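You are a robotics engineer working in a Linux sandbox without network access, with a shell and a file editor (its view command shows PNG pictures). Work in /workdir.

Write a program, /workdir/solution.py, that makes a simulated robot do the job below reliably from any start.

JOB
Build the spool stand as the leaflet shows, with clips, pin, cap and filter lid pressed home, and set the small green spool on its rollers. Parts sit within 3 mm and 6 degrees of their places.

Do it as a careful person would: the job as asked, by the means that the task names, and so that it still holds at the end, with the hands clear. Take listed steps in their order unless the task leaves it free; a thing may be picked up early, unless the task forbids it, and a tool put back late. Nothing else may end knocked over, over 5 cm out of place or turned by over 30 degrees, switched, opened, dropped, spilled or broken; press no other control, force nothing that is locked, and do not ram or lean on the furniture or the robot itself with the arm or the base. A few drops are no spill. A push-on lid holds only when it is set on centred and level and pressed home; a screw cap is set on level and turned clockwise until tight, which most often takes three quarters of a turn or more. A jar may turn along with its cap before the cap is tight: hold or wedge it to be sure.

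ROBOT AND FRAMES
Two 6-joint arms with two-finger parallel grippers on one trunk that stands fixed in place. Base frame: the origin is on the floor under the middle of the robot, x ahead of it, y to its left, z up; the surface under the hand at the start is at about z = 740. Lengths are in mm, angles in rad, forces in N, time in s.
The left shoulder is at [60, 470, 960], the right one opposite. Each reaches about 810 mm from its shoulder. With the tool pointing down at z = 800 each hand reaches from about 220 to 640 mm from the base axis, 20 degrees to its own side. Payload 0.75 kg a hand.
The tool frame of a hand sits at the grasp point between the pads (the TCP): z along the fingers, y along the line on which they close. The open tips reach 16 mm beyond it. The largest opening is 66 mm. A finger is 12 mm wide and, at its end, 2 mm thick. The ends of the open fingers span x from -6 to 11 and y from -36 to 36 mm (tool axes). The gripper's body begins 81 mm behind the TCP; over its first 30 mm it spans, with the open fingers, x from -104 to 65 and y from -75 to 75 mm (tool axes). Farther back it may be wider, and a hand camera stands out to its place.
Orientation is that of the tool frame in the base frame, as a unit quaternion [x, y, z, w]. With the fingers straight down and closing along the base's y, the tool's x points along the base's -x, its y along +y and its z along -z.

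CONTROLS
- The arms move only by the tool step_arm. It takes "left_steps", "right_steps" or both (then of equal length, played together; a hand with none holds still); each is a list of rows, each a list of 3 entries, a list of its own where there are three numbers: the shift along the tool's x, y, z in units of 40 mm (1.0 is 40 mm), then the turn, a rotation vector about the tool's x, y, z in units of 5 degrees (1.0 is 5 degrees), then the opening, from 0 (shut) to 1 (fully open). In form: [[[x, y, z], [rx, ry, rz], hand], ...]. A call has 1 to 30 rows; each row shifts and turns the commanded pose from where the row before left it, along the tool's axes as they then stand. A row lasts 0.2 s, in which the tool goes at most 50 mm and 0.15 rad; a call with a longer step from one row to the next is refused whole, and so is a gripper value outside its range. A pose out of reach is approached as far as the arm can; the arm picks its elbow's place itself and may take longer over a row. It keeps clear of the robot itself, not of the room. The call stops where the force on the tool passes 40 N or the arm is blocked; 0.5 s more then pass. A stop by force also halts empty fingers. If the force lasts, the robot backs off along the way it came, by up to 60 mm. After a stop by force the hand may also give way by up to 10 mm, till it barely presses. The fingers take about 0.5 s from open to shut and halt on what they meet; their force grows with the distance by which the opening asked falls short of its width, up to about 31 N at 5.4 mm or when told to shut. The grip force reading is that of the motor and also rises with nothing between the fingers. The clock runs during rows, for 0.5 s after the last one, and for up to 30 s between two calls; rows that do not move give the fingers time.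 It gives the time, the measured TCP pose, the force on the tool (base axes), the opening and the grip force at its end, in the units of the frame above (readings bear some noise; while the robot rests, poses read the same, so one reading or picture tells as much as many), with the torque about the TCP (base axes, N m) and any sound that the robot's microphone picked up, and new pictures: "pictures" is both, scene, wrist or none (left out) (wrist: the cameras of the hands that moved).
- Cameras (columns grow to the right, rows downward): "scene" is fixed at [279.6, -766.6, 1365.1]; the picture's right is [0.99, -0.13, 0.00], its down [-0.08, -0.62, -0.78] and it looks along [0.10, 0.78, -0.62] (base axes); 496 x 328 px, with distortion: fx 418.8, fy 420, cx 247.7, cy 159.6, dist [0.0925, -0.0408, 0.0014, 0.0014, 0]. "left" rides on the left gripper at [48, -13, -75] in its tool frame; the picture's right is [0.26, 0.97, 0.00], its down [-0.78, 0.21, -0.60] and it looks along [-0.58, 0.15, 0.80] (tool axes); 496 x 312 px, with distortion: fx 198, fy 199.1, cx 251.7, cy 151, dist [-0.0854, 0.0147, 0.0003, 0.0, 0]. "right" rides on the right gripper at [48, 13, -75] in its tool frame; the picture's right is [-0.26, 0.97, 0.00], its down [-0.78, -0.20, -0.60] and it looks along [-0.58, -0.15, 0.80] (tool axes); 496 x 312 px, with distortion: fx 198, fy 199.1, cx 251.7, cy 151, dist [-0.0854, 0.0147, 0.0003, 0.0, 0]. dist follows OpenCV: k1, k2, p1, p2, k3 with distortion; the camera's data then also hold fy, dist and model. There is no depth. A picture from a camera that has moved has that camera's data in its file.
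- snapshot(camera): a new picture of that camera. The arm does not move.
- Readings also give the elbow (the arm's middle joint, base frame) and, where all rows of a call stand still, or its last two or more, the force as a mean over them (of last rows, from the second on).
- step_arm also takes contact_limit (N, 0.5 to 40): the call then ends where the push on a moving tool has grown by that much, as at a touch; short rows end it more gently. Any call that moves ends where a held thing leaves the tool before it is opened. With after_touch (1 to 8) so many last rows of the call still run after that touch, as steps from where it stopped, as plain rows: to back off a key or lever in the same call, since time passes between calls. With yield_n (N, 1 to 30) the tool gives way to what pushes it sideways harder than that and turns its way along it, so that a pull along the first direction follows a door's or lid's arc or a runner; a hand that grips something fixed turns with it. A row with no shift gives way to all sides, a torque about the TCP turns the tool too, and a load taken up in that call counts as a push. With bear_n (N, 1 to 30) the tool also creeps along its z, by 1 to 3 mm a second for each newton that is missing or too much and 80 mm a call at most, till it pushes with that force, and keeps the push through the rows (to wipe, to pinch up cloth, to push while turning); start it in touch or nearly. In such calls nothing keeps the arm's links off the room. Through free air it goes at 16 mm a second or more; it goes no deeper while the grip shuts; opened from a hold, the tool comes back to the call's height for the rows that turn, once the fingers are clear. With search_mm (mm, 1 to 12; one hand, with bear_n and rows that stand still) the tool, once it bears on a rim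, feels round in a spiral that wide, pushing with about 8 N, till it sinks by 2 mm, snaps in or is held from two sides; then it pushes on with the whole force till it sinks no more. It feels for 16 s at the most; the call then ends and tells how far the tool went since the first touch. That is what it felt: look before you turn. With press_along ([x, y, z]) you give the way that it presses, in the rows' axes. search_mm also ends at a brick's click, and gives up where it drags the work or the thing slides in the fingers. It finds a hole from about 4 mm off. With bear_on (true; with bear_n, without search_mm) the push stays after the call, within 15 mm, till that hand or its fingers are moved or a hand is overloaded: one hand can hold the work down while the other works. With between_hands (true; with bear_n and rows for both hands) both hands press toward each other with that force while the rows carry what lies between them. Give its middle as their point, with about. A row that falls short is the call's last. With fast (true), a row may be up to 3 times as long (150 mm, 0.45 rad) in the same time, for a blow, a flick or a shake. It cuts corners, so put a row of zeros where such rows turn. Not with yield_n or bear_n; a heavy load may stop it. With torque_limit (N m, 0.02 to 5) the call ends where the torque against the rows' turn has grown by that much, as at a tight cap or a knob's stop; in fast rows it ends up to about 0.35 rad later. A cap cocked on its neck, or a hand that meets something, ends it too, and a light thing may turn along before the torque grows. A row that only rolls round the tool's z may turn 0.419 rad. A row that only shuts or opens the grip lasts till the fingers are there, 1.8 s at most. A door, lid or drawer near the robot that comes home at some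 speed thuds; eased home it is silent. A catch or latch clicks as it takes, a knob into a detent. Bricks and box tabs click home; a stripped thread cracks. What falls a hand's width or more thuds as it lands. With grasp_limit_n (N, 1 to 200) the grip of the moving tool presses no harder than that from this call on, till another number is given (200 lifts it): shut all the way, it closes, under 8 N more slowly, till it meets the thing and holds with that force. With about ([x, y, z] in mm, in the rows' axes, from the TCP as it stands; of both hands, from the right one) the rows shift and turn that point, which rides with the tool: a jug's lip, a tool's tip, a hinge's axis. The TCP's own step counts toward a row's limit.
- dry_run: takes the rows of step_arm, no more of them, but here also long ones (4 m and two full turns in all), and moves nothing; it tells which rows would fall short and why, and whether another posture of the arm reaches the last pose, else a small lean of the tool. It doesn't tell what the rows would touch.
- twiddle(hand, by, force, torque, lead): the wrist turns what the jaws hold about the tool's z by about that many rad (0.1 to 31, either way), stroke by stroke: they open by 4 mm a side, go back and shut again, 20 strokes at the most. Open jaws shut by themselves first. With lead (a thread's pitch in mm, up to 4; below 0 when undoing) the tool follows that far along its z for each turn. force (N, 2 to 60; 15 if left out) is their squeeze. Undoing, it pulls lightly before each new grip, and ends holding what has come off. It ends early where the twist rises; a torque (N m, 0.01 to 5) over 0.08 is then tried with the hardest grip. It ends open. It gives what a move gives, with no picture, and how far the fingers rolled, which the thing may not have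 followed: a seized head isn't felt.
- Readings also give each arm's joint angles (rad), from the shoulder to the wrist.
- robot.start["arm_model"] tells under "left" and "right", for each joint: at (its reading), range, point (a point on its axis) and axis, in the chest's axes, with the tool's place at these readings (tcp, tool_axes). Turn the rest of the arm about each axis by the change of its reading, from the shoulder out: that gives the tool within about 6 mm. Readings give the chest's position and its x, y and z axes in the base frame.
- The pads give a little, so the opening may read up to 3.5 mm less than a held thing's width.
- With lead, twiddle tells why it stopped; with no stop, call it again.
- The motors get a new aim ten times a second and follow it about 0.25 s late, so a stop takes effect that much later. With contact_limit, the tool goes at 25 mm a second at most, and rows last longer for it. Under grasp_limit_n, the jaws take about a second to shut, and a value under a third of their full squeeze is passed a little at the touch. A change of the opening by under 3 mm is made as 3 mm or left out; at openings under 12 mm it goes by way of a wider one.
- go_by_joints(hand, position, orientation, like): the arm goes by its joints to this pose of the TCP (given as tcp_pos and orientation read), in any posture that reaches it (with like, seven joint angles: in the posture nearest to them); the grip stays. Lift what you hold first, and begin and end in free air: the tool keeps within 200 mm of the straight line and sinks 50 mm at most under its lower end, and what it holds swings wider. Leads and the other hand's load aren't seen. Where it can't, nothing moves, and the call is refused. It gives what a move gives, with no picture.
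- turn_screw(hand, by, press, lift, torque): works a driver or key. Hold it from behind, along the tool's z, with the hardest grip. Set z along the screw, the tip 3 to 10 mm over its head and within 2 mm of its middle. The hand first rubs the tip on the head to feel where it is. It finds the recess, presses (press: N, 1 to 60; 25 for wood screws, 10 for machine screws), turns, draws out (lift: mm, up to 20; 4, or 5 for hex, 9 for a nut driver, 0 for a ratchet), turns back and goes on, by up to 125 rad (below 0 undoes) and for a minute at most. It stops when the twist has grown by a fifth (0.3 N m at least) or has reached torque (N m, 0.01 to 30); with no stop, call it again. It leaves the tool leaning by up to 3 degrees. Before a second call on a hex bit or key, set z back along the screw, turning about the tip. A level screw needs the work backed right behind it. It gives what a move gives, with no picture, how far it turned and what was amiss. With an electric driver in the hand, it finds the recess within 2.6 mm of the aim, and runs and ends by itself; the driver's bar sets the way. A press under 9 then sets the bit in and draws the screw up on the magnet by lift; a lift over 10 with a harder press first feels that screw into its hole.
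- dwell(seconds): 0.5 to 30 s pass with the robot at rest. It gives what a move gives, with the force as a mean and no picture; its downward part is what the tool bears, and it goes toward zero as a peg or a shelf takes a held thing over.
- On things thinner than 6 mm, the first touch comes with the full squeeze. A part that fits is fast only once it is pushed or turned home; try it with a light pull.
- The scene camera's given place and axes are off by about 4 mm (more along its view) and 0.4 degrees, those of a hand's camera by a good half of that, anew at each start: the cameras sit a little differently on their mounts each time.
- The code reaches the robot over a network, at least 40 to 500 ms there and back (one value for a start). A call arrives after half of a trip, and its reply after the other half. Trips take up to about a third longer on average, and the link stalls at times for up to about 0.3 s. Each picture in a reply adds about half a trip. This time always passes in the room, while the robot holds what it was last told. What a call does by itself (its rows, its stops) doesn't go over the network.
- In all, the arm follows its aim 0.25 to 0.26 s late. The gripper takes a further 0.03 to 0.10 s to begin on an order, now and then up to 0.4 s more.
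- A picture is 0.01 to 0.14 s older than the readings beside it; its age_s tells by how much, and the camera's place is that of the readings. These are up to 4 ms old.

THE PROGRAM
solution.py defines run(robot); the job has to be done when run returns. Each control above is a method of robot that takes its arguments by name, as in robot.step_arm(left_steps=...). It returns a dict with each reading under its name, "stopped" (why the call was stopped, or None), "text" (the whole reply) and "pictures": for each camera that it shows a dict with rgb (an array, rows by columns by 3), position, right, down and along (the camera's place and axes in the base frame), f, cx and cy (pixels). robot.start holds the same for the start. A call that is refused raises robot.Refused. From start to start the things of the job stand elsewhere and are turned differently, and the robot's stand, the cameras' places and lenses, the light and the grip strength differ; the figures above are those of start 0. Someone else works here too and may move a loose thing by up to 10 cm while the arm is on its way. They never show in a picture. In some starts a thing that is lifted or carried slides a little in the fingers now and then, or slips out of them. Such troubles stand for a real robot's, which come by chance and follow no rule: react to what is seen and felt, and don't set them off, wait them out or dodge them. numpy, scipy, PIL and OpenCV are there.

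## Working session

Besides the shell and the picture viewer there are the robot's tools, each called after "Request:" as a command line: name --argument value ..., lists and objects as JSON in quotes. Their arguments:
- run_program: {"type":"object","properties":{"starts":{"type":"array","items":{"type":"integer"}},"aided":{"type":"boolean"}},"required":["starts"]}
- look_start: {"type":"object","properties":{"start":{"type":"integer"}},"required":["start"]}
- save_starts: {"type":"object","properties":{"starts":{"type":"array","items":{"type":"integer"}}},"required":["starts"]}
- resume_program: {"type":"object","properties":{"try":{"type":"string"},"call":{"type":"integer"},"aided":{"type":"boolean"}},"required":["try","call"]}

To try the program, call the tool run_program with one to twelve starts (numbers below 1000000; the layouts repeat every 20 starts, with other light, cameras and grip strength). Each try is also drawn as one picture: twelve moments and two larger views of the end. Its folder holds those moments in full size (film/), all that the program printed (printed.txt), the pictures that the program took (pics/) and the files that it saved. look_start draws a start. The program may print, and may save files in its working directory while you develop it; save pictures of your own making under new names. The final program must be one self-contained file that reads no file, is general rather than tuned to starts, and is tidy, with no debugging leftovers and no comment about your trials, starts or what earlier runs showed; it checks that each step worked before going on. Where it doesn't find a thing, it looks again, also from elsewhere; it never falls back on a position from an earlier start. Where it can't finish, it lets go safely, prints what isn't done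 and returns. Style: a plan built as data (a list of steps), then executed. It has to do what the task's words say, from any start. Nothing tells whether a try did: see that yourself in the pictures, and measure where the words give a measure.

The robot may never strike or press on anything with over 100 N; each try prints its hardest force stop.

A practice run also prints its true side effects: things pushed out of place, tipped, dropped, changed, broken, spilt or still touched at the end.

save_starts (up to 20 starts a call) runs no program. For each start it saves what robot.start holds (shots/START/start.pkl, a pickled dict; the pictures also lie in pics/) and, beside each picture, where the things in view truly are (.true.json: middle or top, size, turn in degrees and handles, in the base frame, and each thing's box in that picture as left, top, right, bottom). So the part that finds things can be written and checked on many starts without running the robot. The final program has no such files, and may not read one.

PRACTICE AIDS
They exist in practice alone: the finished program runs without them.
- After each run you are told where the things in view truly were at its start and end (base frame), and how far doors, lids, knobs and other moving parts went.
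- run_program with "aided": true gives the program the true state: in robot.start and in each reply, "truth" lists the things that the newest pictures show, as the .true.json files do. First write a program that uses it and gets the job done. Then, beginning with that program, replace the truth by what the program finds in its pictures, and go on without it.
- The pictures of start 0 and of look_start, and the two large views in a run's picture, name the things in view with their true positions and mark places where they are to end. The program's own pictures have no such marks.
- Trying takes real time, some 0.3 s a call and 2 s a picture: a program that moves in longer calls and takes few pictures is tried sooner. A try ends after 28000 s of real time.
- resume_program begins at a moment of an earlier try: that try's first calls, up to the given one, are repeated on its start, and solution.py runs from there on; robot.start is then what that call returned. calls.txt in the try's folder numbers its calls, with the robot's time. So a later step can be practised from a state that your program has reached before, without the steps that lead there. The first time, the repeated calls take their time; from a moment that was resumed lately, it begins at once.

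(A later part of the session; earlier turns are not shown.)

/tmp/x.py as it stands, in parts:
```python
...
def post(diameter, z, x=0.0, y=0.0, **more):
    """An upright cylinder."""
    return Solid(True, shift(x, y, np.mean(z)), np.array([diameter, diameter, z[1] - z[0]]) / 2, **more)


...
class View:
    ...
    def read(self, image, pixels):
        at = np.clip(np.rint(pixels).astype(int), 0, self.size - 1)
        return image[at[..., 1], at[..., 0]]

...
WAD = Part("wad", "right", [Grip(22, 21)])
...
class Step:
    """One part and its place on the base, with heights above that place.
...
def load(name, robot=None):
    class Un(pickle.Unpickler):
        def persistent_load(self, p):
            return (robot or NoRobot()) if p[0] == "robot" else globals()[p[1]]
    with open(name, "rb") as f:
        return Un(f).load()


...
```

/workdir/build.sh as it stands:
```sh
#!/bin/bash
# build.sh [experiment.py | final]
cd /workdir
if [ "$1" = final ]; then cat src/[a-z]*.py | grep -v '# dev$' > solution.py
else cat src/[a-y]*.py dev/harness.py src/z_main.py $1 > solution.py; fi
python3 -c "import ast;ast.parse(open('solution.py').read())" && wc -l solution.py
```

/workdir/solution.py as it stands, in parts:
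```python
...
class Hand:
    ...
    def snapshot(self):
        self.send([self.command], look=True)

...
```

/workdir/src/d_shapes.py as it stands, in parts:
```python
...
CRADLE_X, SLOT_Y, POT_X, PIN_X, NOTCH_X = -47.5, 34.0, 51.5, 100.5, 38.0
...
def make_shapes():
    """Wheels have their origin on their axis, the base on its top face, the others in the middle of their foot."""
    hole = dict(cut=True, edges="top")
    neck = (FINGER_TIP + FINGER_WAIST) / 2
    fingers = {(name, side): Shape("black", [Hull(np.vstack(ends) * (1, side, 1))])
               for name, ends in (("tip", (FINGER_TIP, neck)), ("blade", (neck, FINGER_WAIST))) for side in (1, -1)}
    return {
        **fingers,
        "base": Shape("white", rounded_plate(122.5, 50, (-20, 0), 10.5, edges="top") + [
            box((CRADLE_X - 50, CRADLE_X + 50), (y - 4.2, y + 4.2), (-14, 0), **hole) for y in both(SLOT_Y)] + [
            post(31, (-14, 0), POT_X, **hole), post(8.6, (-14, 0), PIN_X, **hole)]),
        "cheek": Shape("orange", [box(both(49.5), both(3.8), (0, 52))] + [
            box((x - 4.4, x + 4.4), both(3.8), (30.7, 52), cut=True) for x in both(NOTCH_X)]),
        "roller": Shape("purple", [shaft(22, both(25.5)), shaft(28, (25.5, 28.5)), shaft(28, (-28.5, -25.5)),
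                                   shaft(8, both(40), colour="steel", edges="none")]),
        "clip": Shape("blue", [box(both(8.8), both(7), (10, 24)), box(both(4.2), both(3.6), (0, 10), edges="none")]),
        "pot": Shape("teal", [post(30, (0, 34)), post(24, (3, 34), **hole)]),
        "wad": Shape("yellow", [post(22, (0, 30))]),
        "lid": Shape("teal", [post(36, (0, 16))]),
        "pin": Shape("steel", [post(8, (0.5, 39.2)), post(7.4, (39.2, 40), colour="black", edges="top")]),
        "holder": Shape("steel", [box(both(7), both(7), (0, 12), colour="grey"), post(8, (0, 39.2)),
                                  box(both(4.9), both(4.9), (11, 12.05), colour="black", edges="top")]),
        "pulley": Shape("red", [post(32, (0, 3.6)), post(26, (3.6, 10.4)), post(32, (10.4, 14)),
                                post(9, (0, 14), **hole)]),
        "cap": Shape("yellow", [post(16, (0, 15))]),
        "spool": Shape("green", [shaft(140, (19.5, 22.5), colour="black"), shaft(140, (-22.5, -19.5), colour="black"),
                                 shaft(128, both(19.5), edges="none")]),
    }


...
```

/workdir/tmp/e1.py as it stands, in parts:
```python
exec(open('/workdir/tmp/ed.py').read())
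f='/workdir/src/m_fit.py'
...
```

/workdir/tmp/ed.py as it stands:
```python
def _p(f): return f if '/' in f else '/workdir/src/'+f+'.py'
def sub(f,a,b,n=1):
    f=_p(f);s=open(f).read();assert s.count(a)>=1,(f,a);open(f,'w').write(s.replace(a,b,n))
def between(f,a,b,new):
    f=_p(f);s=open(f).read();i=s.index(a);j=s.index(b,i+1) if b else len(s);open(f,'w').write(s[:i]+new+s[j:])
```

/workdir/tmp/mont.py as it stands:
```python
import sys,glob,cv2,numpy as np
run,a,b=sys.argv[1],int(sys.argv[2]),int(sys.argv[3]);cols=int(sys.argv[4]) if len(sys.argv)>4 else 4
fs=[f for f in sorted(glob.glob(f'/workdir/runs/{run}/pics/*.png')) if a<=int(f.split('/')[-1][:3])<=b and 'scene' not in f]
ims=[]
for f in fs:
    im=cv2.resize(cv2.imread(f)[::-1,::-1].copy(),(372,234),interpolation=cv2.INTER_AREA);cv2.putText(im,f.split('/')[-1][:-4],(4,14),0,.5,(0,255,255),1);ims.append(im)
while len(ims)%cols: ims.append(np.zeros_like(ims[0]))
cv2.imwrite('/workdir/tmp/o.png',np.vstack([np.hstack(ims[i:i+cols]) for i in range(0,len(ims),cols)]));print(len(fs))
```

View /workdir/tmp/o.png

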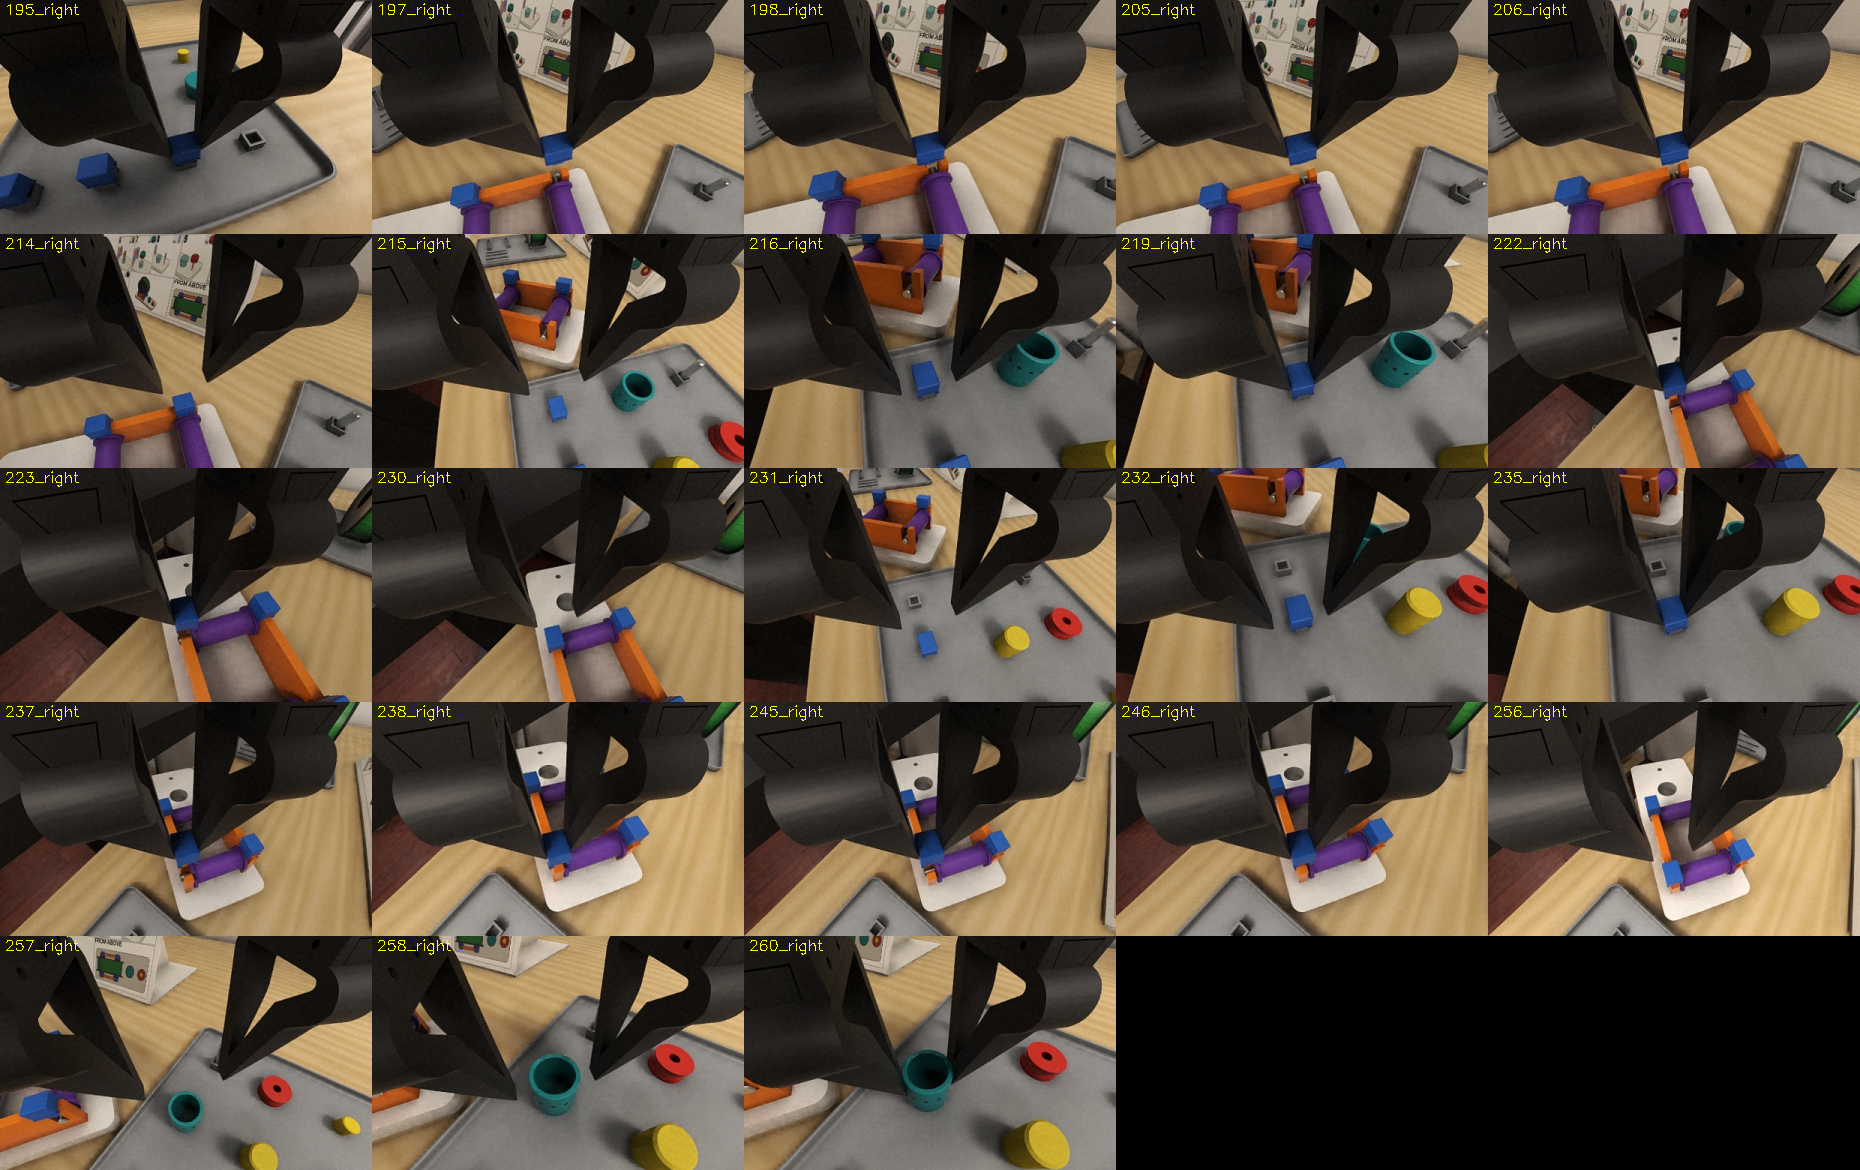

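```bash
cd /workdir && ./build.sh final; ls runs/049_start459/pics/*.png | sed 's/.*\///;s/.png//;s/_left/L/;s/_right/R/' | tr '\n' ' ' | tail -c 500; echo; ls runs/049_start454/pics/*.png | sed 's/.*\///;s/.png//;s/_left/L/;s/_right/R/' | tr '\n' ' ' | tail -c 650; cat runs/049_start459/pics/200_*.json | head -30
```

```text
2124 solution.py
160L 161L 163L 170L 173R 174R 177R 179R 180R 190R 191R 192R 195R 197R 198R 205R 206R 214R 215R 216R 219R 222R 223R 230R 231R 232R 235R 237R 238R 245R 246R 256R 257R 258R 260R 263R 264R 269R 270R 271R 273R 276R 277R 283R 284R 287L 288L 292L 295L 296L 298R 300R 301R 302R 303R 304R 305R 306R 307R 309R 310R 311R 312R 313R 314R 315R 316R 318R 319R 320R 321R 322R 323R 324R 325R 328L 329L 330L 331L 332L 333L 334L 335L 336L 338L 339L 340L 341L 342L 343L 344L 345L 346L 347L 349L 350L 351L 352L 353L 354L 
079L 084L 087L 088L 096L 097L 099L 101L 105L 109L 110L 111L 113L 115L 117L 118L 122L 123L 125L 127L 128L 130L 132L 134L 135L 143L 146L 147L 150L 152L 153L 161L 163R 165R 170R 172R 173R 180R 181R 183R 184R 186R 188R 190R 191R 194R 195R 201R 202R 203R 208R 210R 212R 218R 219R 225R 226R 230R 231R 234R 235R 239R 240R 244R 245R 248R 249R 253R 254R 256R 257R 262R 263R 269R 270R 274R 275R 283R 290R 291R 292R 294R 297R 299R 300R 306R 307R 316R 317R 318R 319R 320R 322R 325R 326R 328R 329R 330R 332R 335R 336R 337R 338R 339R 342R 345R 346R 347R 348R 349R 353R 354R 355R 357R 358R 360R 363R 364R 365R 366R 367R 371R 373R 374R 375R 376R 377R 378R 381R 384R cat: 'runs/049_start459/pics/200_*.json': No such file or directory
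```

```bash
cd /workdir && python3 tmp/mont.py 049_start459 269 300 4
```

```text
15
```

View /workdir/tmp/o.png

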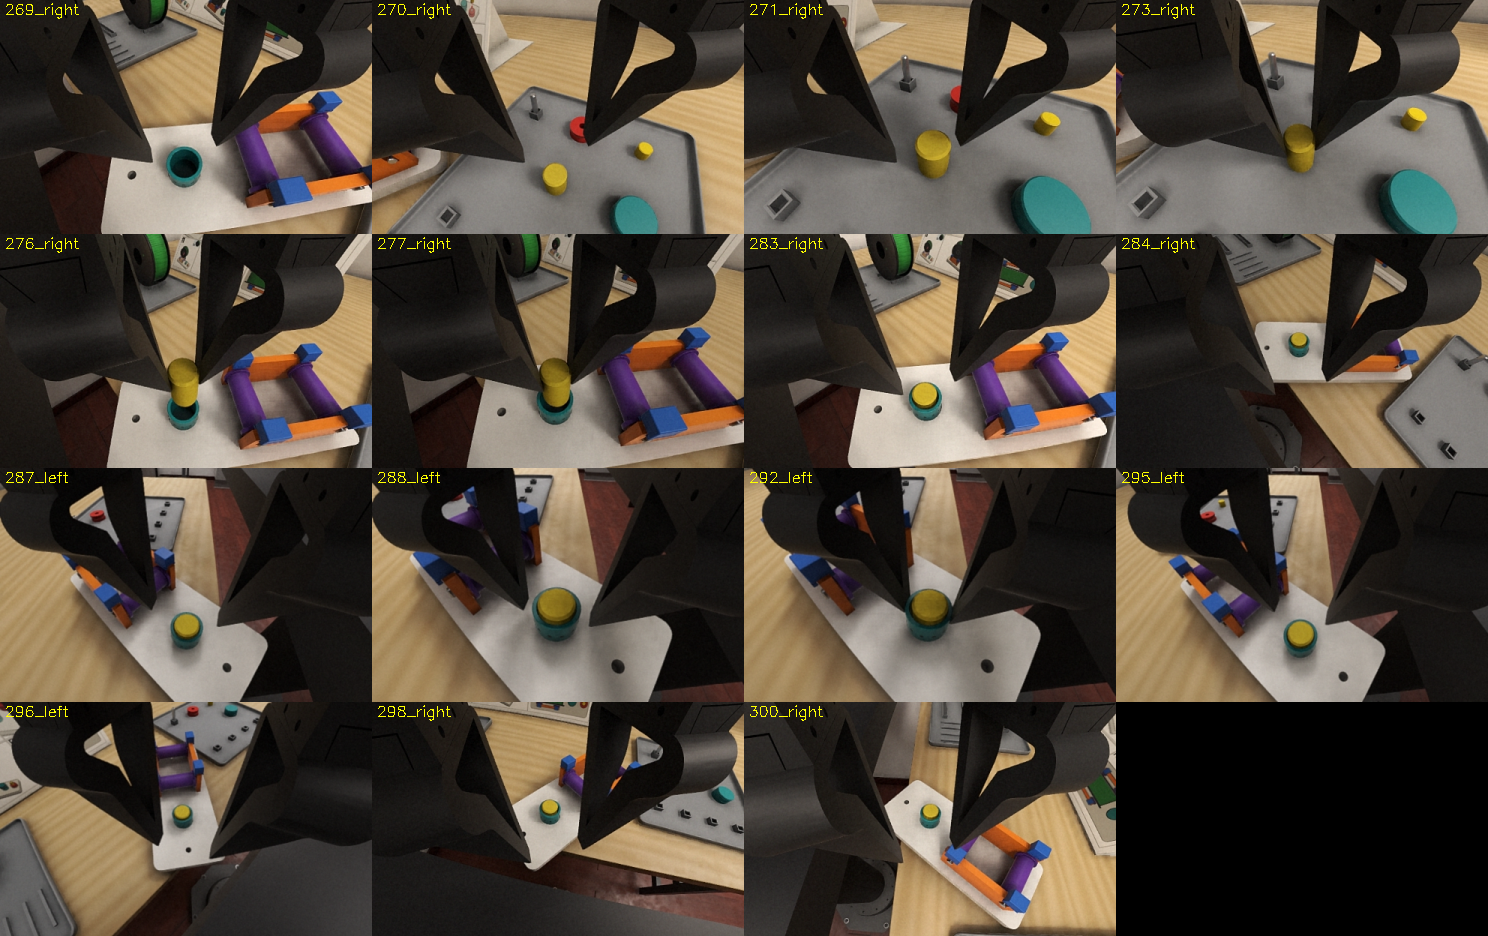

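```bash
cd /workdir && cat > tmp/tr.py <<'EOF'
import pickle,sys,glob
for d in sorted(glob.glob(f'/workdir/runs/{sys.argv[1]}*/')):
    try: R=pickle.load(open(d+'replies.pkl','rb'))
    except Exception as e: continue
    last=None;out=[]
    for c,name,k,r in R[1:]:
        for t in r.get('truth') or []:
            if sys.argv[2] in t['name']:
                v=(round(t['centre'][2]),t.get('tilt'))
                if v!=last: out.append(f"{c}:{v[0]}/{v[1]}");last=v
    if out: print(d[14:-1],' '.join(out[-6:]))
EOF
python3 tmp/tr.py 050 wad; python3 tmp/tr.py 03 wad | tail -20; for d in runs/050*; do grep -A12 '== wad' $d/printed.txt | cut -c1-150 | grep -E 'try|left|load'; done; find runs -name printed.txt | wc -l;  grep -h -A14 '== wad' runs/*/printed.txt | grep ' left ' | grep -v '==' | cut -c1-70 | tail -50
```

```text
050_start448 200:787/2 201:780/2 203:771/0 212:772/8 213:772/4 216:771/0
050_start454 188:771/0 197:771/2 198:773/4 199:774/4 200:776/4 201:771/0
050_start459 280:771/1 281:771/0 294:771/1 296:771/0 299:771/2 301:771/0
196 load 0.79 [2.2 -0.7 -0.3 | 1.8 3.6 8.5]
197 load 0.68 [0.7 -0.7 1.3 | 1.1 -0.7 10.1]
199 try 26.5 [1.8 -0.7 25.8 | 0.3 -0.2 0.1] [-10.1 -10.9   2.4] 
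200 try 21.4 [1.3 -0.3 18.2 | 0.1 -0.1 0.1] [-2.7 -3.9  3.3] 
201 try 14.5 [0.1 -0.1 11.0 | 0.1 -0.0 0.1] [-6.2 -7.9  3.5] 
204 left True 0.97 [0.0 0.4 1.9 | -2.4 -0.6 0.1] 
182 load 0.63 [-1.0 -0.4 0.4 | -0.9 -1.3 4.0]
184 try 26.5 [-0.2 -1.6 24.8 | -0.4 -0.4 0.2] [1.  1.1 3.1] 
185 try 20.9 [2.0 -1.1 18.4 | 0.1 -0.3 0.0] [-3.7 -3.4  3. ] 
186 try 14.5 [-0.1 0.6 11.9 | 0.1 -0.3 0.0] [-3.1 -5.4  2.2] 
189 left True 0.97 [0.1 0.1 0.9 | -1.3 -0.6 0.1] 
204 load 0.84 [-0.3 -0.8 1.6 | -1.4 4.4 -8.0]
205 load 0.82 [-0.9 -0.9 3.1 | -1.3 4.8 -4.3]
207 try 26.5 [-0.3 0.6 26.0 | 0.1 -0.1 0.2] [-0.3  2.3  4.2] 
208 try 21.5 [-0.4 0.6 24.5 | 0.3 0.2 0.1] [-2.8 -5.1  8.5] 
209 load 0.84 [-0.7 -1.0 3.2 | -1.1 5.4 -4.9]
134
  left 1/0.97 1/0.86 [0.1 2.5 -11.0 | 4.0 2.6 0.2] F [-0.7 -0.7 -5.4] 
190 left True 0.80 [1.0 0.7 1.5 | -1.7 0.5 -0.1] 
268 left True 1.00 [1.0 0.0 -0.5 | -3.5 2.0 -0.1] 
201 left True 1.00 [-0.9 0.7 -0.8 | 0.7 1.0 0.1] 
276 left True 1.00 [1.7 1.5 -1.3 | 2.8 -1.1 0.2] 
191 left True 1.00 [1.2 2.9 -1.6 | -0.5 -0.9 -0.0] 
198 left True 1.00 [-0.4 -0.2 1.6 | -0.4 0.1 0.2] 
205 left True 1.00 [0.6 0.4 -0.8 | -0.4 -0.5 0.2] 
193 left True 0.97 [-0.3 0.6 1.3 | -1.5 -0.4 -0.2] 
189 left True 0.79 [1.6 2.1 1.2 | -0.3 -1.9 0.1] 
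378 left True 0.89 [1.4 1.3 -0.9 | 0.9 0.6 0.2] 
318 left True 1.00 [0.8 1.4 0.2 | 1.9 0.3 -0.2] 
207 left True 0.77 [1.1 1.1 1.3 | -0.5 0.3 -0.0] 
238 left True 1.00 [0.5 1.3 1.0 | -1.6 -0.5 -1.0] 
203 left True 1.00 [-0.1 1.6 -0.9 | 1.7 0.3 0.3] 
181 left True 0.95 [2.9 -0.1 -0.5 | 0.7 -2.6 -0.1] 
208 left True 0.73 [1.4 1.8 0.8 | -0.1 -0.1 0.1] 
211 left True 0.71 [1.7 1.8 -0.4 | -0.3 0.4 -0.3] 
202 left True 1.00 [1.3 2.2 0.3 | 1.2 -0.3 0.0] 
223 left True 0.91 [-0.1 1.4 0.5 | -0.6 -0.2 -0.0] 
216 left True 0.91 [-0.5 -1.4 0.9 | -2.2 -0.3 -0.3] 
197 left True 1.00 [-0.5 -0.5 0.6 | -0.3 1.1 0.0] 
178 left True 0.94 [0.5 0.9 0.8 | -0.5 -0.0 -0.2] 
188 left True 0.94 [0.1 0.1 0.8 | -1.0 -0.5 -0.0] 
195 left True 1.00 [-0.1 0.1 -0.2 | 0.4 -0.8 -0.1] 
195 left True 0.88 [-0.1 0.5 2.1 | -2.1 -1.1 -0.1] 
183 left True 0.97 [0.0 0.2 1.0 | -1.8 -0.9 -0.0] 
197 left True 1.00 [-0.0 -0.0 0.3 | -0.3 -0.6 -0.2] 
203 left True 0.91 [0.3 0.4 1.9 | -1.1 0.1 -0.6] 
215 left True 0.96 [0.0 0.1 0.4 | 0.5 1.1 0.0] 
216 left True 1.00 [0.3 0.1 1.8 | -1.2 0.5 -0.1] 
195 left True 1.00 [0.4 0.1 2.0 | -0.3 1.3 -0.1] 
193 left True 1.00 [0.3 0.1 0.7 | -0.7 0.3 -0.1] 
192 left True 1.00 [0.1 0.1 0.6 | -1.1 -0.4 -0.0] 
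215 left True 0.94 [0.4 0.5 2.0 | -2.0 0.3 -0.9] 
244 left True 0.91 [-0.2 0.3 1.4 | -0.4 -1.1 0.1] 
182 left True 0.72 [0.6 0.1 2.4 | -2.0 1.5 -0.1] 
200 left True 1.00 [0.1 0.1 1.4 | 0.0 -0.8 -0.0] 
198 left True 1.00 [0.4 -0.0 1.6 | 1.0 1.6 0.0] 
387 left True 0.91 [0.4 0.2 1.4 | 0.0 0.9 0.0] 
248 left True 1.00 [0.1 0.0 0.4 | -0.1 -0.4 0.0] 
186 left True 1.00 [0.4 0.1 1.4 | -0.9 1.7 0.1] 
203 left True 0.91 [0.3 0.2 1.4 | -0.1 0.5 0.0] 
204 left True 0.97 [0.0 0.4 1.9 | -2.4 -0.6 0.1] 
189 left True 0.97 [0.1 0.1 0.9 | -1.3 -0.6 0.1] 
```

```bash
cd /workdir && python3 - <<'EOF'
import pickle,cv2,glob,numpy as np
R=pickle.load(open('runs/050_start448/replies.pkl','rb'))
for c,name,k,r in R[1:]:
    if c in (193,194,195,204):
        for t in r.get('truth') or []:
            if 'wad' in t['name'] or 'pot' in t['name']: print(c,{k:v for k,v in t.items() if k!='box'})
ims=[]
for f in sorted(glob.glob('runs/050_*/v*wad_left.jpg')):
    im=cv2.imread(f); ims.append(cv2.resize(im[300:560,360:660],None,fx=1.6,fy=1.6,interpolation=cv2.INTER_CUBIC))
cv2.imwrite('tmp/o.png',np.hstack(ims))
EOF
grep -n '"wad' old/src_*/k_plan.py old/src_*/d_shapes.py | cut -c1-170
```

```text
193 {'name': 'filter pot', 'centre': [448.0, -50.0, 763.0], 'size': [30.0, 30.0, 34.0], 'yaw': -74.0, 'tilt': 0, 'foot_top_z': [746.0, 780.0]}
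193 {'name': 'filter wad', 'centre': [462.0, -209.0, 759.0], 'size': [22.0, 22.0, 30.0], 'yaw': -82.0, 'tilt': 0, 'foot_top_z': [744.0, 774.0]}
194 {'name': 'filter pot', 'centre': [448.0, -50.0, 763.0], 'size': [30.0, 30.0, 34.0], 'yaw': -74.0, 'tilt': 0, 'foot_top_z': [746.0, 780.0]}
194 {'name': 'filter wad', 'centre': [462.0, -209.0, 759.0], 'size': [22.0, 22.0, 30.0], 'yaw': -82.0, 'tilt': 0, 'foot_top_z': [744.0, 774.0]}
195 {'name': 'filter pot', 'centre': [448.0, -50.0, 763.0], 'size': [30.0, 30.0, 34.0], 'yaw': -74.0, 'tilt': 0, 'foot_top_z': [746.0, 780.0]}
195 {'name': 'filter wad', 'centre': [461.0, -210.0, 787.0], 'size': [22.0, 22.0, 30.0], 'yaw': -82.0, 'tilt': 0, 'foot_top_z': [772.0, 802.0]}
204 {'name': 'filter pot', 'centre': [448.0, -50.0, 763.0], 'size': [30.0, 30.0, 34.0], 'yaw': -75.0, 'tilt': 0, 'foot_top_z': [746.0, 780.0]}
204 {'name': 'filter wad', 'centre': [448.0, -49.0, 771.0], 'size': [22.0, 22.0, 30.0], 'yaw': -64.0, 'tilt': 0, 'foot_top_z': [756.0, 786.0]}
old/src_029/k_plan.py:56:WAD = Part("wad", "right", [Grip(22, 21)])
old/src_029/k_plan.py:88:    Step("wad in the pot", WAD, (POT_X, 0, -10), 30, fall=12),
old/src_032/k_plan.py:56:WAD = Part("wad", "right", [Grip(22, 21)])
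old/src_032/k_plan.py:95:    Step("wad in the pot", WAD, (POT_X, 0, -10), 30, fall=12),
old/src_046/k_plan.py:74:WAD = Part("wad", "right", [Grip(22, 21)])
old/src_046/k_plan.py:116:    Step("wad in the pot", WAD, (POT_X, 0, -10), 30, fall=12),
old/src_b/k_plan.py:52:WAD = Part("wad", "right", 22, 21)
old/src_b/k_plan.py:82:    Step("wad in the pot", WAD, (POT_X, 0, -10), 30, fall=12),
old/src_029/d_shapes.py:33:        "wad": Shape("yellow", [post(22, (0, 30))]),
old/src_032/d_shapes.py:33:        "wad": Shape("yellow", [post(22, (0, 30))]),
old/src_046/d_shapes.py:33:        "wad": Shape("yellow", [post(22, (0, 30))]),
old/src_a/d_shapes.py:33:        "wad": Shape("yellow", [post(22, (0, 30))]),
old/src_b/d_shapes.py:33:        "wad": Shape("yellow", [post(22, (0, 30))]),
old/src_v0/d_shapes.py:27:        "wad": Shape("yellow", [post(22, (0, 30))]),
```

View /workdir/tmp/o.png

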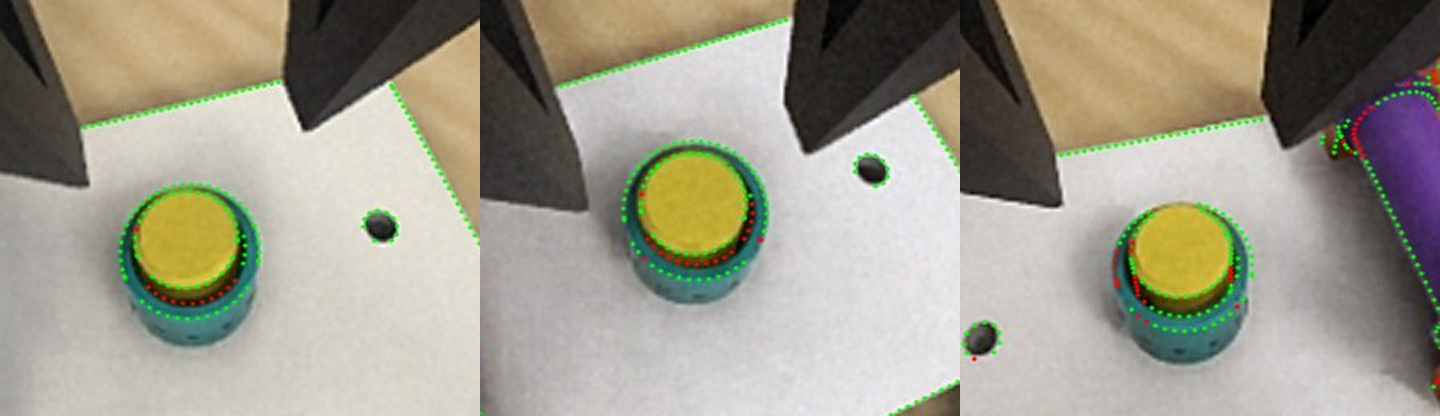

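```bash
cd /workdir && python3 - <<'EOF'
exec(open('/workdir/tmp/ed.py').read())
sub('k_plan','Step("wad in the pot", WAD, (POT_X, 0, -10), 30, fall=12)','Step("wad in the pot", WAD, (POT_X, 0, -4), 24, fall=6)')
sub('d_shapes','post(24, (3, 34), **hole)','post(24, (10, 34), **hole)')
EOF
cat > tmp/mont.py <<'EOF'
import sys,glob,cv2,numpy as np
# mont.py RUN from to [cols] [x0 y0 x1 y1 scale]
run,a,b=sys.argv[1],int(sys.argv[2]),int(sys.argv[3]);cols=int(sys.argv[4]) if len(sys.argv)>4 else 4
box=list(map(float,sys.argv[5:10])) if len(sys.argv)>5 else (0,0,496,312,.75)
fs=[f for f in sorted(glob.glob(f'/workdir/runs/{run}/pics/*.png')) if a<=int(f.split('/')[-1][:3])<=b and 'scene' not in f]
ims=[]
for f in fs:
    im=cv2.imread(f)[::-1,::-1][int(box[1]):int(box[3]),int(box[0]):int(box[2])].copy()
    im=cv2.resize(im,None,fx=box[4],fy=box[4],interpolation=cv2.INTER_AREA if box[4]<1 else cv2.INTER_CUBIC);cv2.putText(im,f.split('/')[-1][:5],(4,14),0,.5,(0,255,255),1);ims.append(im)
while len(ims)%cols: ims.append(np.zeros_like(ims[0]))
cv2.imwrite('/workdir/tmp/o.png',np.vstack([np.hstack(ims[i:i+cols]) for i in range(0,len(ims),cols)]));print(len(fs))
EOF
python3 tmp/mont.py 049_start454 203 292 7 150 130 350 312 1.1
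```

```text
32
```

View /workdir/tmp/o.png

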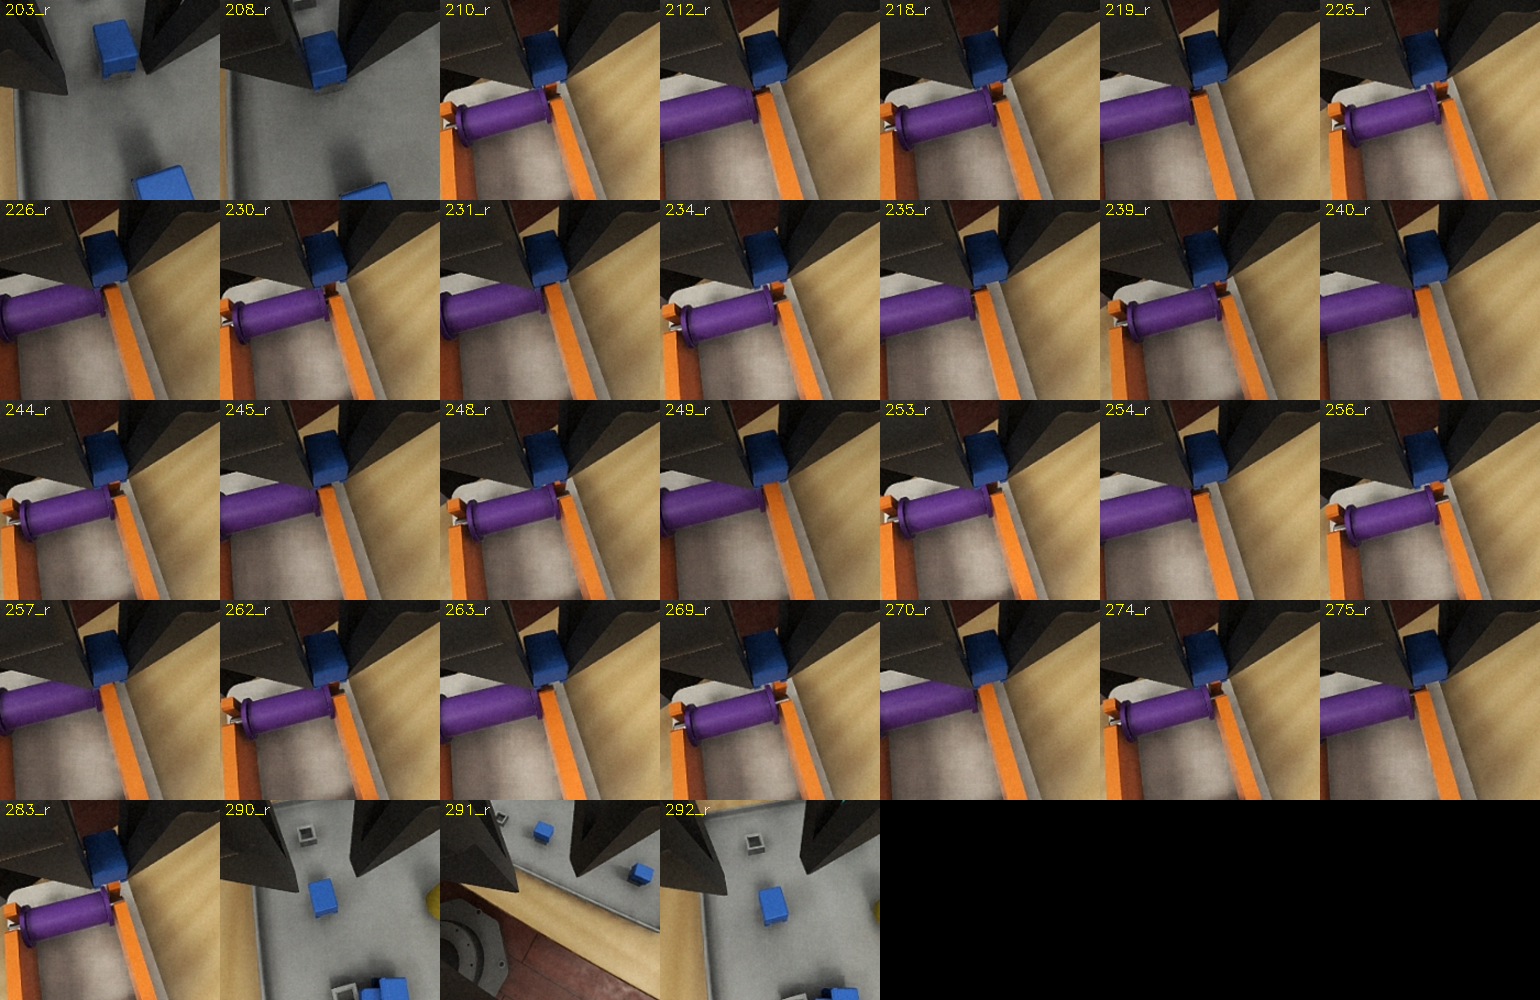

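```bash
cd /workdir && python3 tmp/mont.py 049_start454 290 330 5 0 0 496 312 .7; sed -n '180,275p' runs/049_start454/calls.txt | awk '{printf "%s:%s ", $1,$2}'
```

```text
20
180:383.0 181:384.8 182:386.6 183:388.4 184:389.4 185:390.4 186:391.4 187:392.5 188:394.3 189:396.2 190:398.0 191:399.2 192:400.6 193:402.3 194:404.2 195:405.4 196:406.8 197:408.7 198:410.8 199:411.8 200:413.0 201:414.5 202:416.4 203:418.3 204:419.5 205:420.9 206:422.9 207:424.6 208:425.8 209:427.2 210:429.2 211:430.9 212:432.1 213:433.1 214:434.5 215:436.2 216:438.0 217:439.4 218:441.4 219:443.4 220:444.6 221:445.7 222:447.1 223:449.1 224:450.9 225:451.9 226:452.9 227:453.9 228:454.9 229:456.7 230:458.5 231:460.2 232:461.2 233:462.2 234:463.6 235:465.4 236:467.4 237:468.4 238:469.4 239:470.4 240:471.4 241:472.5 242:474.3 243:478.0 244:479.2 245:480.2 246:481.4 247:482.4 248:483.6 249:485.0 250:487.9 251:491.9 252:493.9 253:495.3 254:496.3 255:497.5 256:498.9 257:501.9 258:505.1 259:506.8 260:507.8 261:508.8 262:509.8 263:510.8 264:512.6 265:515.5 266:517.0 267:518.2 268:519.2 269:520.2 270:521.3 271:522.3 272:523.7 273:525.1 274:529.0 275:532.4 
```

View /workdir/tmp/o.png

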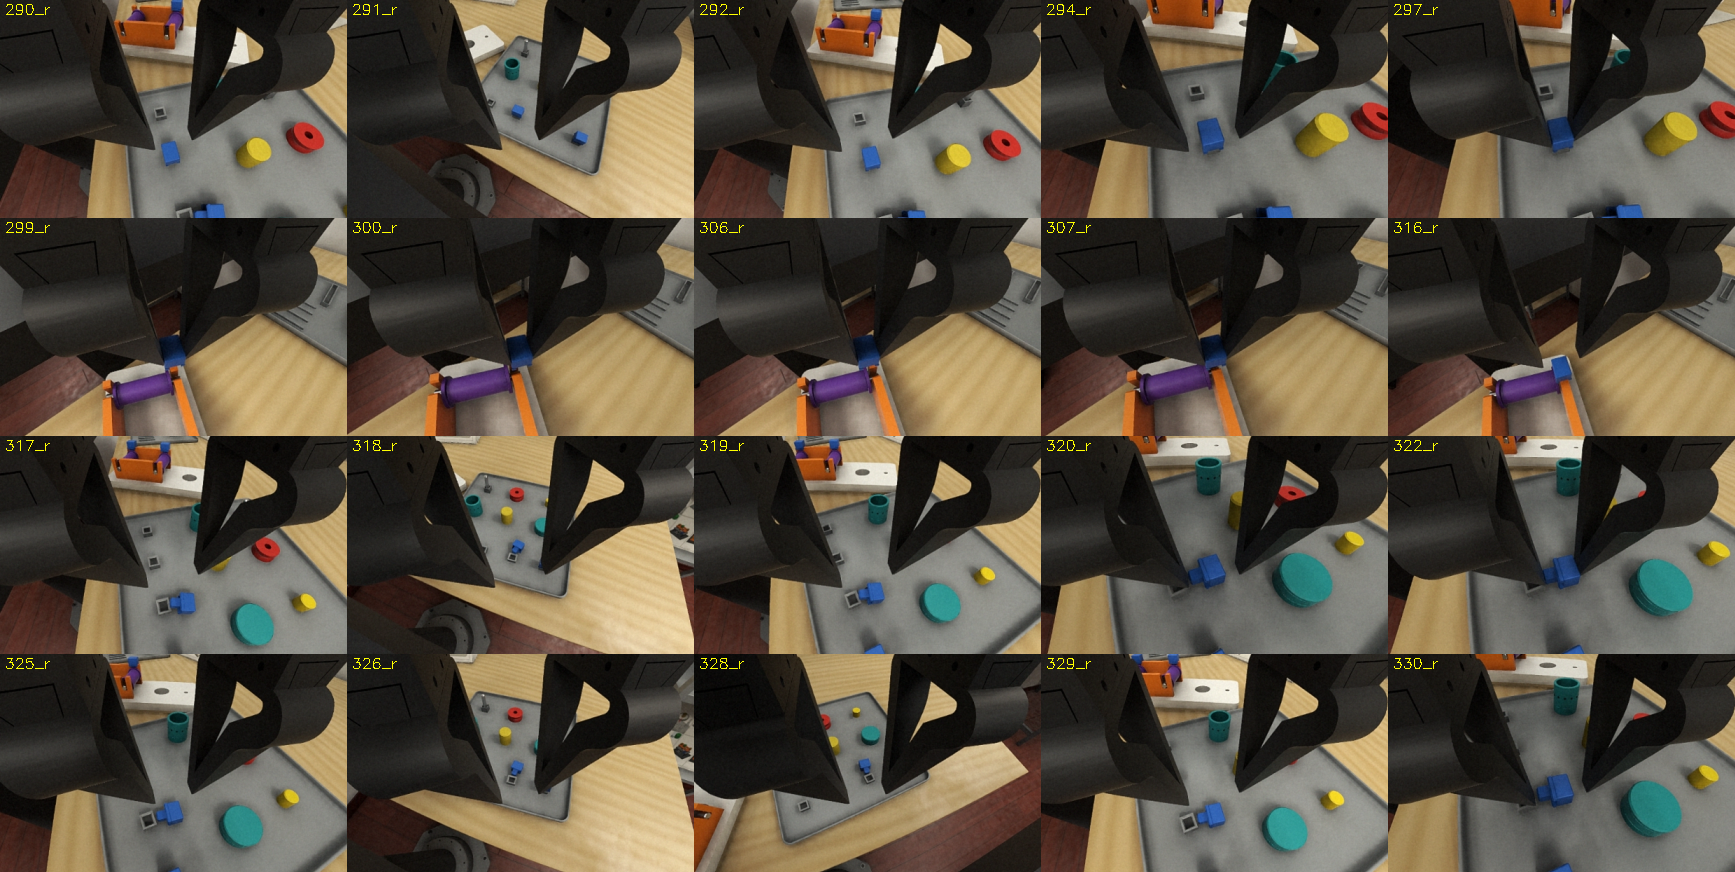

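```bash
cd /workdir && cat > tmp/probe_truth.py <<'EOF'
import numpy as np
def run(robot):
    seen={}
    for r in [robot.start, robot.snapshot(camera='right'), robot.snapshot(camera='left'), robot.snapshot(camera='scene')]:
        for t in r.get('truth') or []: seen[(t['name'],tuple(t['centre']))]=t
    s=robot.start
    for side in ('left','right'): print(side,s[side+'_tcp_pos'],s[side+'_orientation'],s[side+'_opening'],s[side+'_contact_force'])
    for t in seen.values():
        if any(k in t['name'] for k in WANT): print(t['name'],t['centre'],t['yaw'],t['tilt'])
    print([l for l in s['text'].split('\n') if not l.startswith(('left_','right_','chest'))][:6])
WANT=('clip','base','cheek','roller','green')
EOF
cp tmp/probe_truth.py solution.py; awk '$3=="s" && $4!="step_arm"' runs/049_start454/calls.txt | tr '\n' ';'; python3 - <<'EOF'
import json,glob
for n in (203,208,210,212,218,219,283,290):
    j=json.load(open(glob.glob(f'/workdir/runs/049_start454/pics/{n}_*.json')[0]));print(n,{k:v for k,v in j.items() if k in('position','time_s','age_s','t')}, list(j) if n==203 else '')
EOF
```

```text
2 2.3 s go_by_joints;5 6.7 s go_by_joints;83 194.4 s go_by_joints;203 {'position': [320.8, -264.3, 841.0], 'age_s': 0.033} ['position', 'right', 'down', 'along', 'f', 'cx', 'cy', 'fy', 'dist', 'model', 'age_s']
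208 {'position': [322.6, -263.0, 844.5], 'age_s': 0.041} 
210 {'position': [352.3, 20.7, 931.7], 'age_s': 0.037} 
212 {'position': [351.1, 30.5, 903.4], 'age_s': 0.054} 
218 {'position': [347.2, 23.0, 923.9], 'age_s': 0.035} 
219 {'position': [352.2, 31.3, 906.8], 'age_s': 0.046} 
283 {'position': [346.1, 22.6, 934.6], 'age_s': 0.055} 
290 {'position': [327.1, -258.1, 895.1], 'age_s': 0.03} 
```

Request:
resume_program --try "049_start454" --call 186 --aided true

```text
start 454: the program ran to its end; ended at 392 s after 3 calls; force stops 0; side effects: stand clip1 is still touched; picture: runs/051_start454/film.png
truly, at the start (base frame, mm): spool stand base middle [344.0, 90.0, 750.0], turned 96.0 degrees; side cheek middle [329.0, 453.0, 770.0], turned -89.0 degrees; spool roller middle [351.0, 364.0, 758.0], turned -89.0 degrees; side cheek middle [389.0, 454.0, 770.0], turned -89.0 degrees; spool roller middle [352.0, 309.0, 758.0], turned -89.0 degrees; filter pot middle [400.0, -157.0, 761.0], turned -87.0 degrees; filter wad middle [404.0, -226.0, 759.0], turned -87.0 degrees; guide pulley middle [479.0, -222.0, 751.0], turned -87.0 degrees; small green spool middle [475.0, 402.0, 814.0], turned -89.0 degrees; axle clip middle [325.0, -156.0, 756.0], turned -87.0 degrees; axle clip middle [328.0, -211.0, 756.0], turned -87.0 degrees; axle clip middle [332.0, -266.0, 756.0], turned -87.0 degrees; axle clip middle [335.0, -321.0, 756.0], turned -87.0 degrees; filter lid middle [409.0, -301.0, 752.0], turned -87.0 degrees; pulley pin middle [475.0, -152.0, 764.0], turned -87.0 degrees; pin cap middle [484.0, -297.0, 751.0], turned -87.0 degrees
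truly, at the end (base frame, mm): spool stand base middle [372.0, -8.0, 750.0], turned -24.0 degrees; side cheek middle [315.0, -19.0, 772.0], turned -24.0 degrees; spool roller middle [294.0, 27.0, 780.0], turned -24.0 degrees; side cheek middle [343.0, 44.0, 772.0], turned 156.0 degrees; spool roller middle [363.0, -3.0, 780.0], turned -24.0 degrees; filter pot middle [402.0, -155.0, 761.0], turned -86.0 degrees; filter wad middle [403.0, -226.0, 759.0], turned -86.0 degrees; guide pulley middle [476.0, -221.0, 751.0], turned -86.0 degrees; small green spool middle [475.0, 404.0, 814.0], turned -89.0 degrees; axle clip middle [378.0, 29.0, 798.0], turned -25.0 degrees; axle clip middle [308.0, 58.0, 801.0], turned -24.0 degrees; axle clip middle [347.0, -267.0, 753.0], turned -100.0 degrees; axle clip middle [332.0, -320.0, 756.0], turned -87.0 degrees; filter lid middle [409.0, -300.0, 752.0], turned -86.0 degrees; pulley pin middle [471.0, -151.0, 764.0], turned -85.0 degrees; pin cap middle [478.0, -295.0, 751.0], turned -86.0 degrees
left [328.1, 379.3, 1002.2] [0.005, 1.0, 0.02, 0.011] 33.7 [0.6, -0.4, 0.9]
right [308.4, 54.2, 811.0] [0.984, -0.178, -0.011, 0.03] 13.2 [-5.3, -9.0, 20.0]
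spool stand base [372.0, -8.0, 750.0] -24.0 0
side cheek [315.0, -19.0, 772.0] -24.0 0
spool roller [294.0, 27.0, 780.0] -24.0 90
side cheek [343.0, 44.0, 772.0] 156.0 3
spool roller [363.0, -3.0, 780.0] -24.0 90
small green spool [475.0, 404.0, 814.0] -89.0 1
axle clip [378.0, 29.0, 798.0] -25.0 3
axle clip [308.0, 58.0, 801.0] -24.0 1
axle clip [347.0, -267.0, 753.0] -100.0 102
axle clip [332.0, -320.0, 756.0] -87.0 0
['time_s: 391.4', "right joints allow a turn about the tool's z of: [4.712, -1.396]"]
```

```bash
cd /workdir && awk 'NR>=300 && NR<=350 {printf "%s:%.1f ", $1,$2-p} {p=$2}' runs/049_start448/calls.txt; echo; python3 - <<'EOF'
import json,glob
for n in (347,348,351,353,354,358,359,361,362,370,371,382,383,464,465,466):
    j=json.load(open(glob.glob(f'/workdir/runs/049_start448/pics/{n}_*.json')[0]));print(n,j['position'],j['along'])
EOF
python3 tmp/mont.py 049_start448 455 505 6 0 0 496 312 .55; grep -h -A14 '== spool' runs/050*/printed.txt | cut -c1-130 | grep -v '^$' | head -48
```

```text
300:2.2 301:1.6 302:1.3 303:1.5 304:1.8 305:3.6 306:5.4 307:6.7 308:3.5 309:3.5 310:7.1 311:6.7 312:3.6 313:2.0 314:1.6 315:1.5 316:1.3 317:1.2 318:1.3 319:1.3 320:1.4 321:1.9 322:4.6 323:1.6 324:1.3 325:1.4 326:1.4 327:1.3 328:1.2 329:1.3 330:1.3 331:1.4 332:1.9 333:2.5 334:1.6 335:1.2 336:1.5 337:1.3 338:1.2 339:1.3 340:1.3 341:1.3 342:1.2 343:1.9 344:1.9 345:1.6 346:1.2 347:1.3 348:1.3 349:1.6 350:1.3 
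347 [495.6, 353.3, 975.6] [0.2309, -0.553, -0.8006]
348 [494.1, 352.3, 934.5] [0.2295, -0.5622, -0.7945]
351 [494.8, 352.7, 933.1] [0.227, -0.5635, -0.7943]
353 [313.8, 14.8, 1013.8] [0.6651, -0.1831, -0.7239]
354 [500.5, -231.8, 1003.3] [-0.4349, 0.6472, -0.6261]
358 [303.2, -10.6, 955.4] [0.4273, -0.0761, -0.9009]
359 [372.7, -126.7, 969.4] [0.1035, 0.4223, -0.9005]
361 [314.6, 11.7, 1016.4] [0.6762, -0.1726, -0.7162]
362 [314.2, 8.6, 992.2] [0.6769, -0.1926, -0.7105]
370 [318.3, 11.5, 1016.1] [0.677, -0.1846, -0.7125]
371 [311.8, 7.8, 990.4] [0.6748, -0.1984, -0.7108]
382 [318.6, 12.4, 1012.5] [0.6802, -0.1773, -0.7113]
383 [312.0, 10.5, 987.7] [0.6887, -0.2002, -0.697]
464 [310.4, 14.1, 1014.2] [0.715, -0.2255, -0.6618]
465 [236.4, 10.5, 998.9] [0.5251, -0.0381, -0.8502]
466 [319.1, 101.2, 982.3] [0.2167, -0.3823, -0.8983]
22
271 == spool on the rollers left price 5 lean 5/5
273 hover True 0.97 [-2.3 4.3 1.7 | -0.0 0.1 -0.0]
274 around True 0.99 [0.4 0.0 -2.3 | 0.1 -0.1 -0.1]
276 shut 44.6 32.2 True 0.87 [-0.4 -0.2 1.3 | -0.1 -0.5 -0.0]
278 base unseen 0.00
279 watch True -17 0.80 
280 seat 0.00 [-2.7 0.7 50.6 | 0.4 0.3 -1.4]
280 load 0.97 [0.5 -0.6 4.7 | 0.4 0.4 0.0]
281 seat 1.00 [-1.6 0.4 24.3 | 0.3 0.4 1.8]
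286 try 18.5 [1.2 1.2 17.1 | -0.2 0.2 0.1] [ 2.3 -5.3  0. ] 
289 try 2.5 [-0.8 0.3 0.9 | 0.2 0.2 -0.1] [ 3.4 -7.7  4.5] 
292 left True 0.87 [-1.7 1.1 0.3 | -0.3 0.1 0.0] 
The spool stand is built and the spool is on its rollers.
.
--
249 == spool on the rollers left price 3 lean 0/0
251 hover True 0.98 [-0.4 2.9 2.2 | -0.0 0.1 -0.2]
252 around True 0.98 [-0.9 -3.5 0.1 | 0.0 -0.2 -0.4]
255 shut 44.6 33.2 True 0.96 [-0.4 0.2 0.6 | -0.1 -0.2 0.2]
257 base unseen 0.00
258 watch True -22 0.89 
259 seat 0.00 [-4.5 -0.2 50.5 | 0.4 0.4 -0.4]
259 load 1.00 [0.4 -0.7 5.6 | 0.4 0.4 -0.1]
260 seat 0.00 [0.1 -0.3 28.7 | -0.1 0.2 0.2]
265 try 18.5 [0.6 0.1 15.4 | -0.1 -0.0 0.1] [ 2.5 -4.1 -0.9] 
267 try 2.5 [0.9 -0.3 0.8 | 0.1 -0.2 -0.1] [ 4.3 -5.2  6.1] 
270 left True 0.99 [-0.6 -2.4 0.8 | 1.1 -0.9 -2.7] 
spool on the rollers, attempt 1: the part sits off its middle
271 == spool on the rollers left price 2 lean 1/0
272 hover True 0.99 [-0.7 -0.6 1.1 | -0.1 0.7 -0.1]
273 around True 0.96 [-0.4 -0.4 1.2 | -0.2 -0.7 -0.3]
278 shut 44.6 32.4 True 0.97 [-0.2 -0.7 0.6 | 0.0 -0.2 -0.1]
280 base unseen 0.00
281 watch True -22 0.85 
282 seat 0.00 [1.7 2.2 45.1 | 1.7 -0.3 -0.3]
282 load 0.99 [-0.5 0.1 -0.3 | -0.8 -0.3 0.1]
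283 seat 0.00 [-0.5 2.1 27.4 | 0.2 0.3 0.2]
287 try 18.5 [-0.4 -0.1 18.3 | 0.0 0.0 -0.2] [-0.2  0.7 -0.5] 
289 try 2.5 [0.0 -0.8 -0.2 | 0.0 0.1 -0.1] [ 0.1 -0.7  1.6] 
292 left True 0.99 [-0.9 -0.0 0.1 | -0.1 0.1 0.1] 
The spool stand is built and the spool is on its rollers.
.
--
303 == spool on the rollers left price 5 lean 5/5
305 hover True 0.98 [-0.1 0.7 1.8 | 0.0 0.1 -0.0]
306 around True 0.98 [0.4 -2.3 -0.3 | 0.1 0.0 -0.2]
308 shut 44.6 20.8 True 0.97 [-0.2 1.0 0.3 | 0.1 0.4 0.2]
310 base unseen 0.00
```

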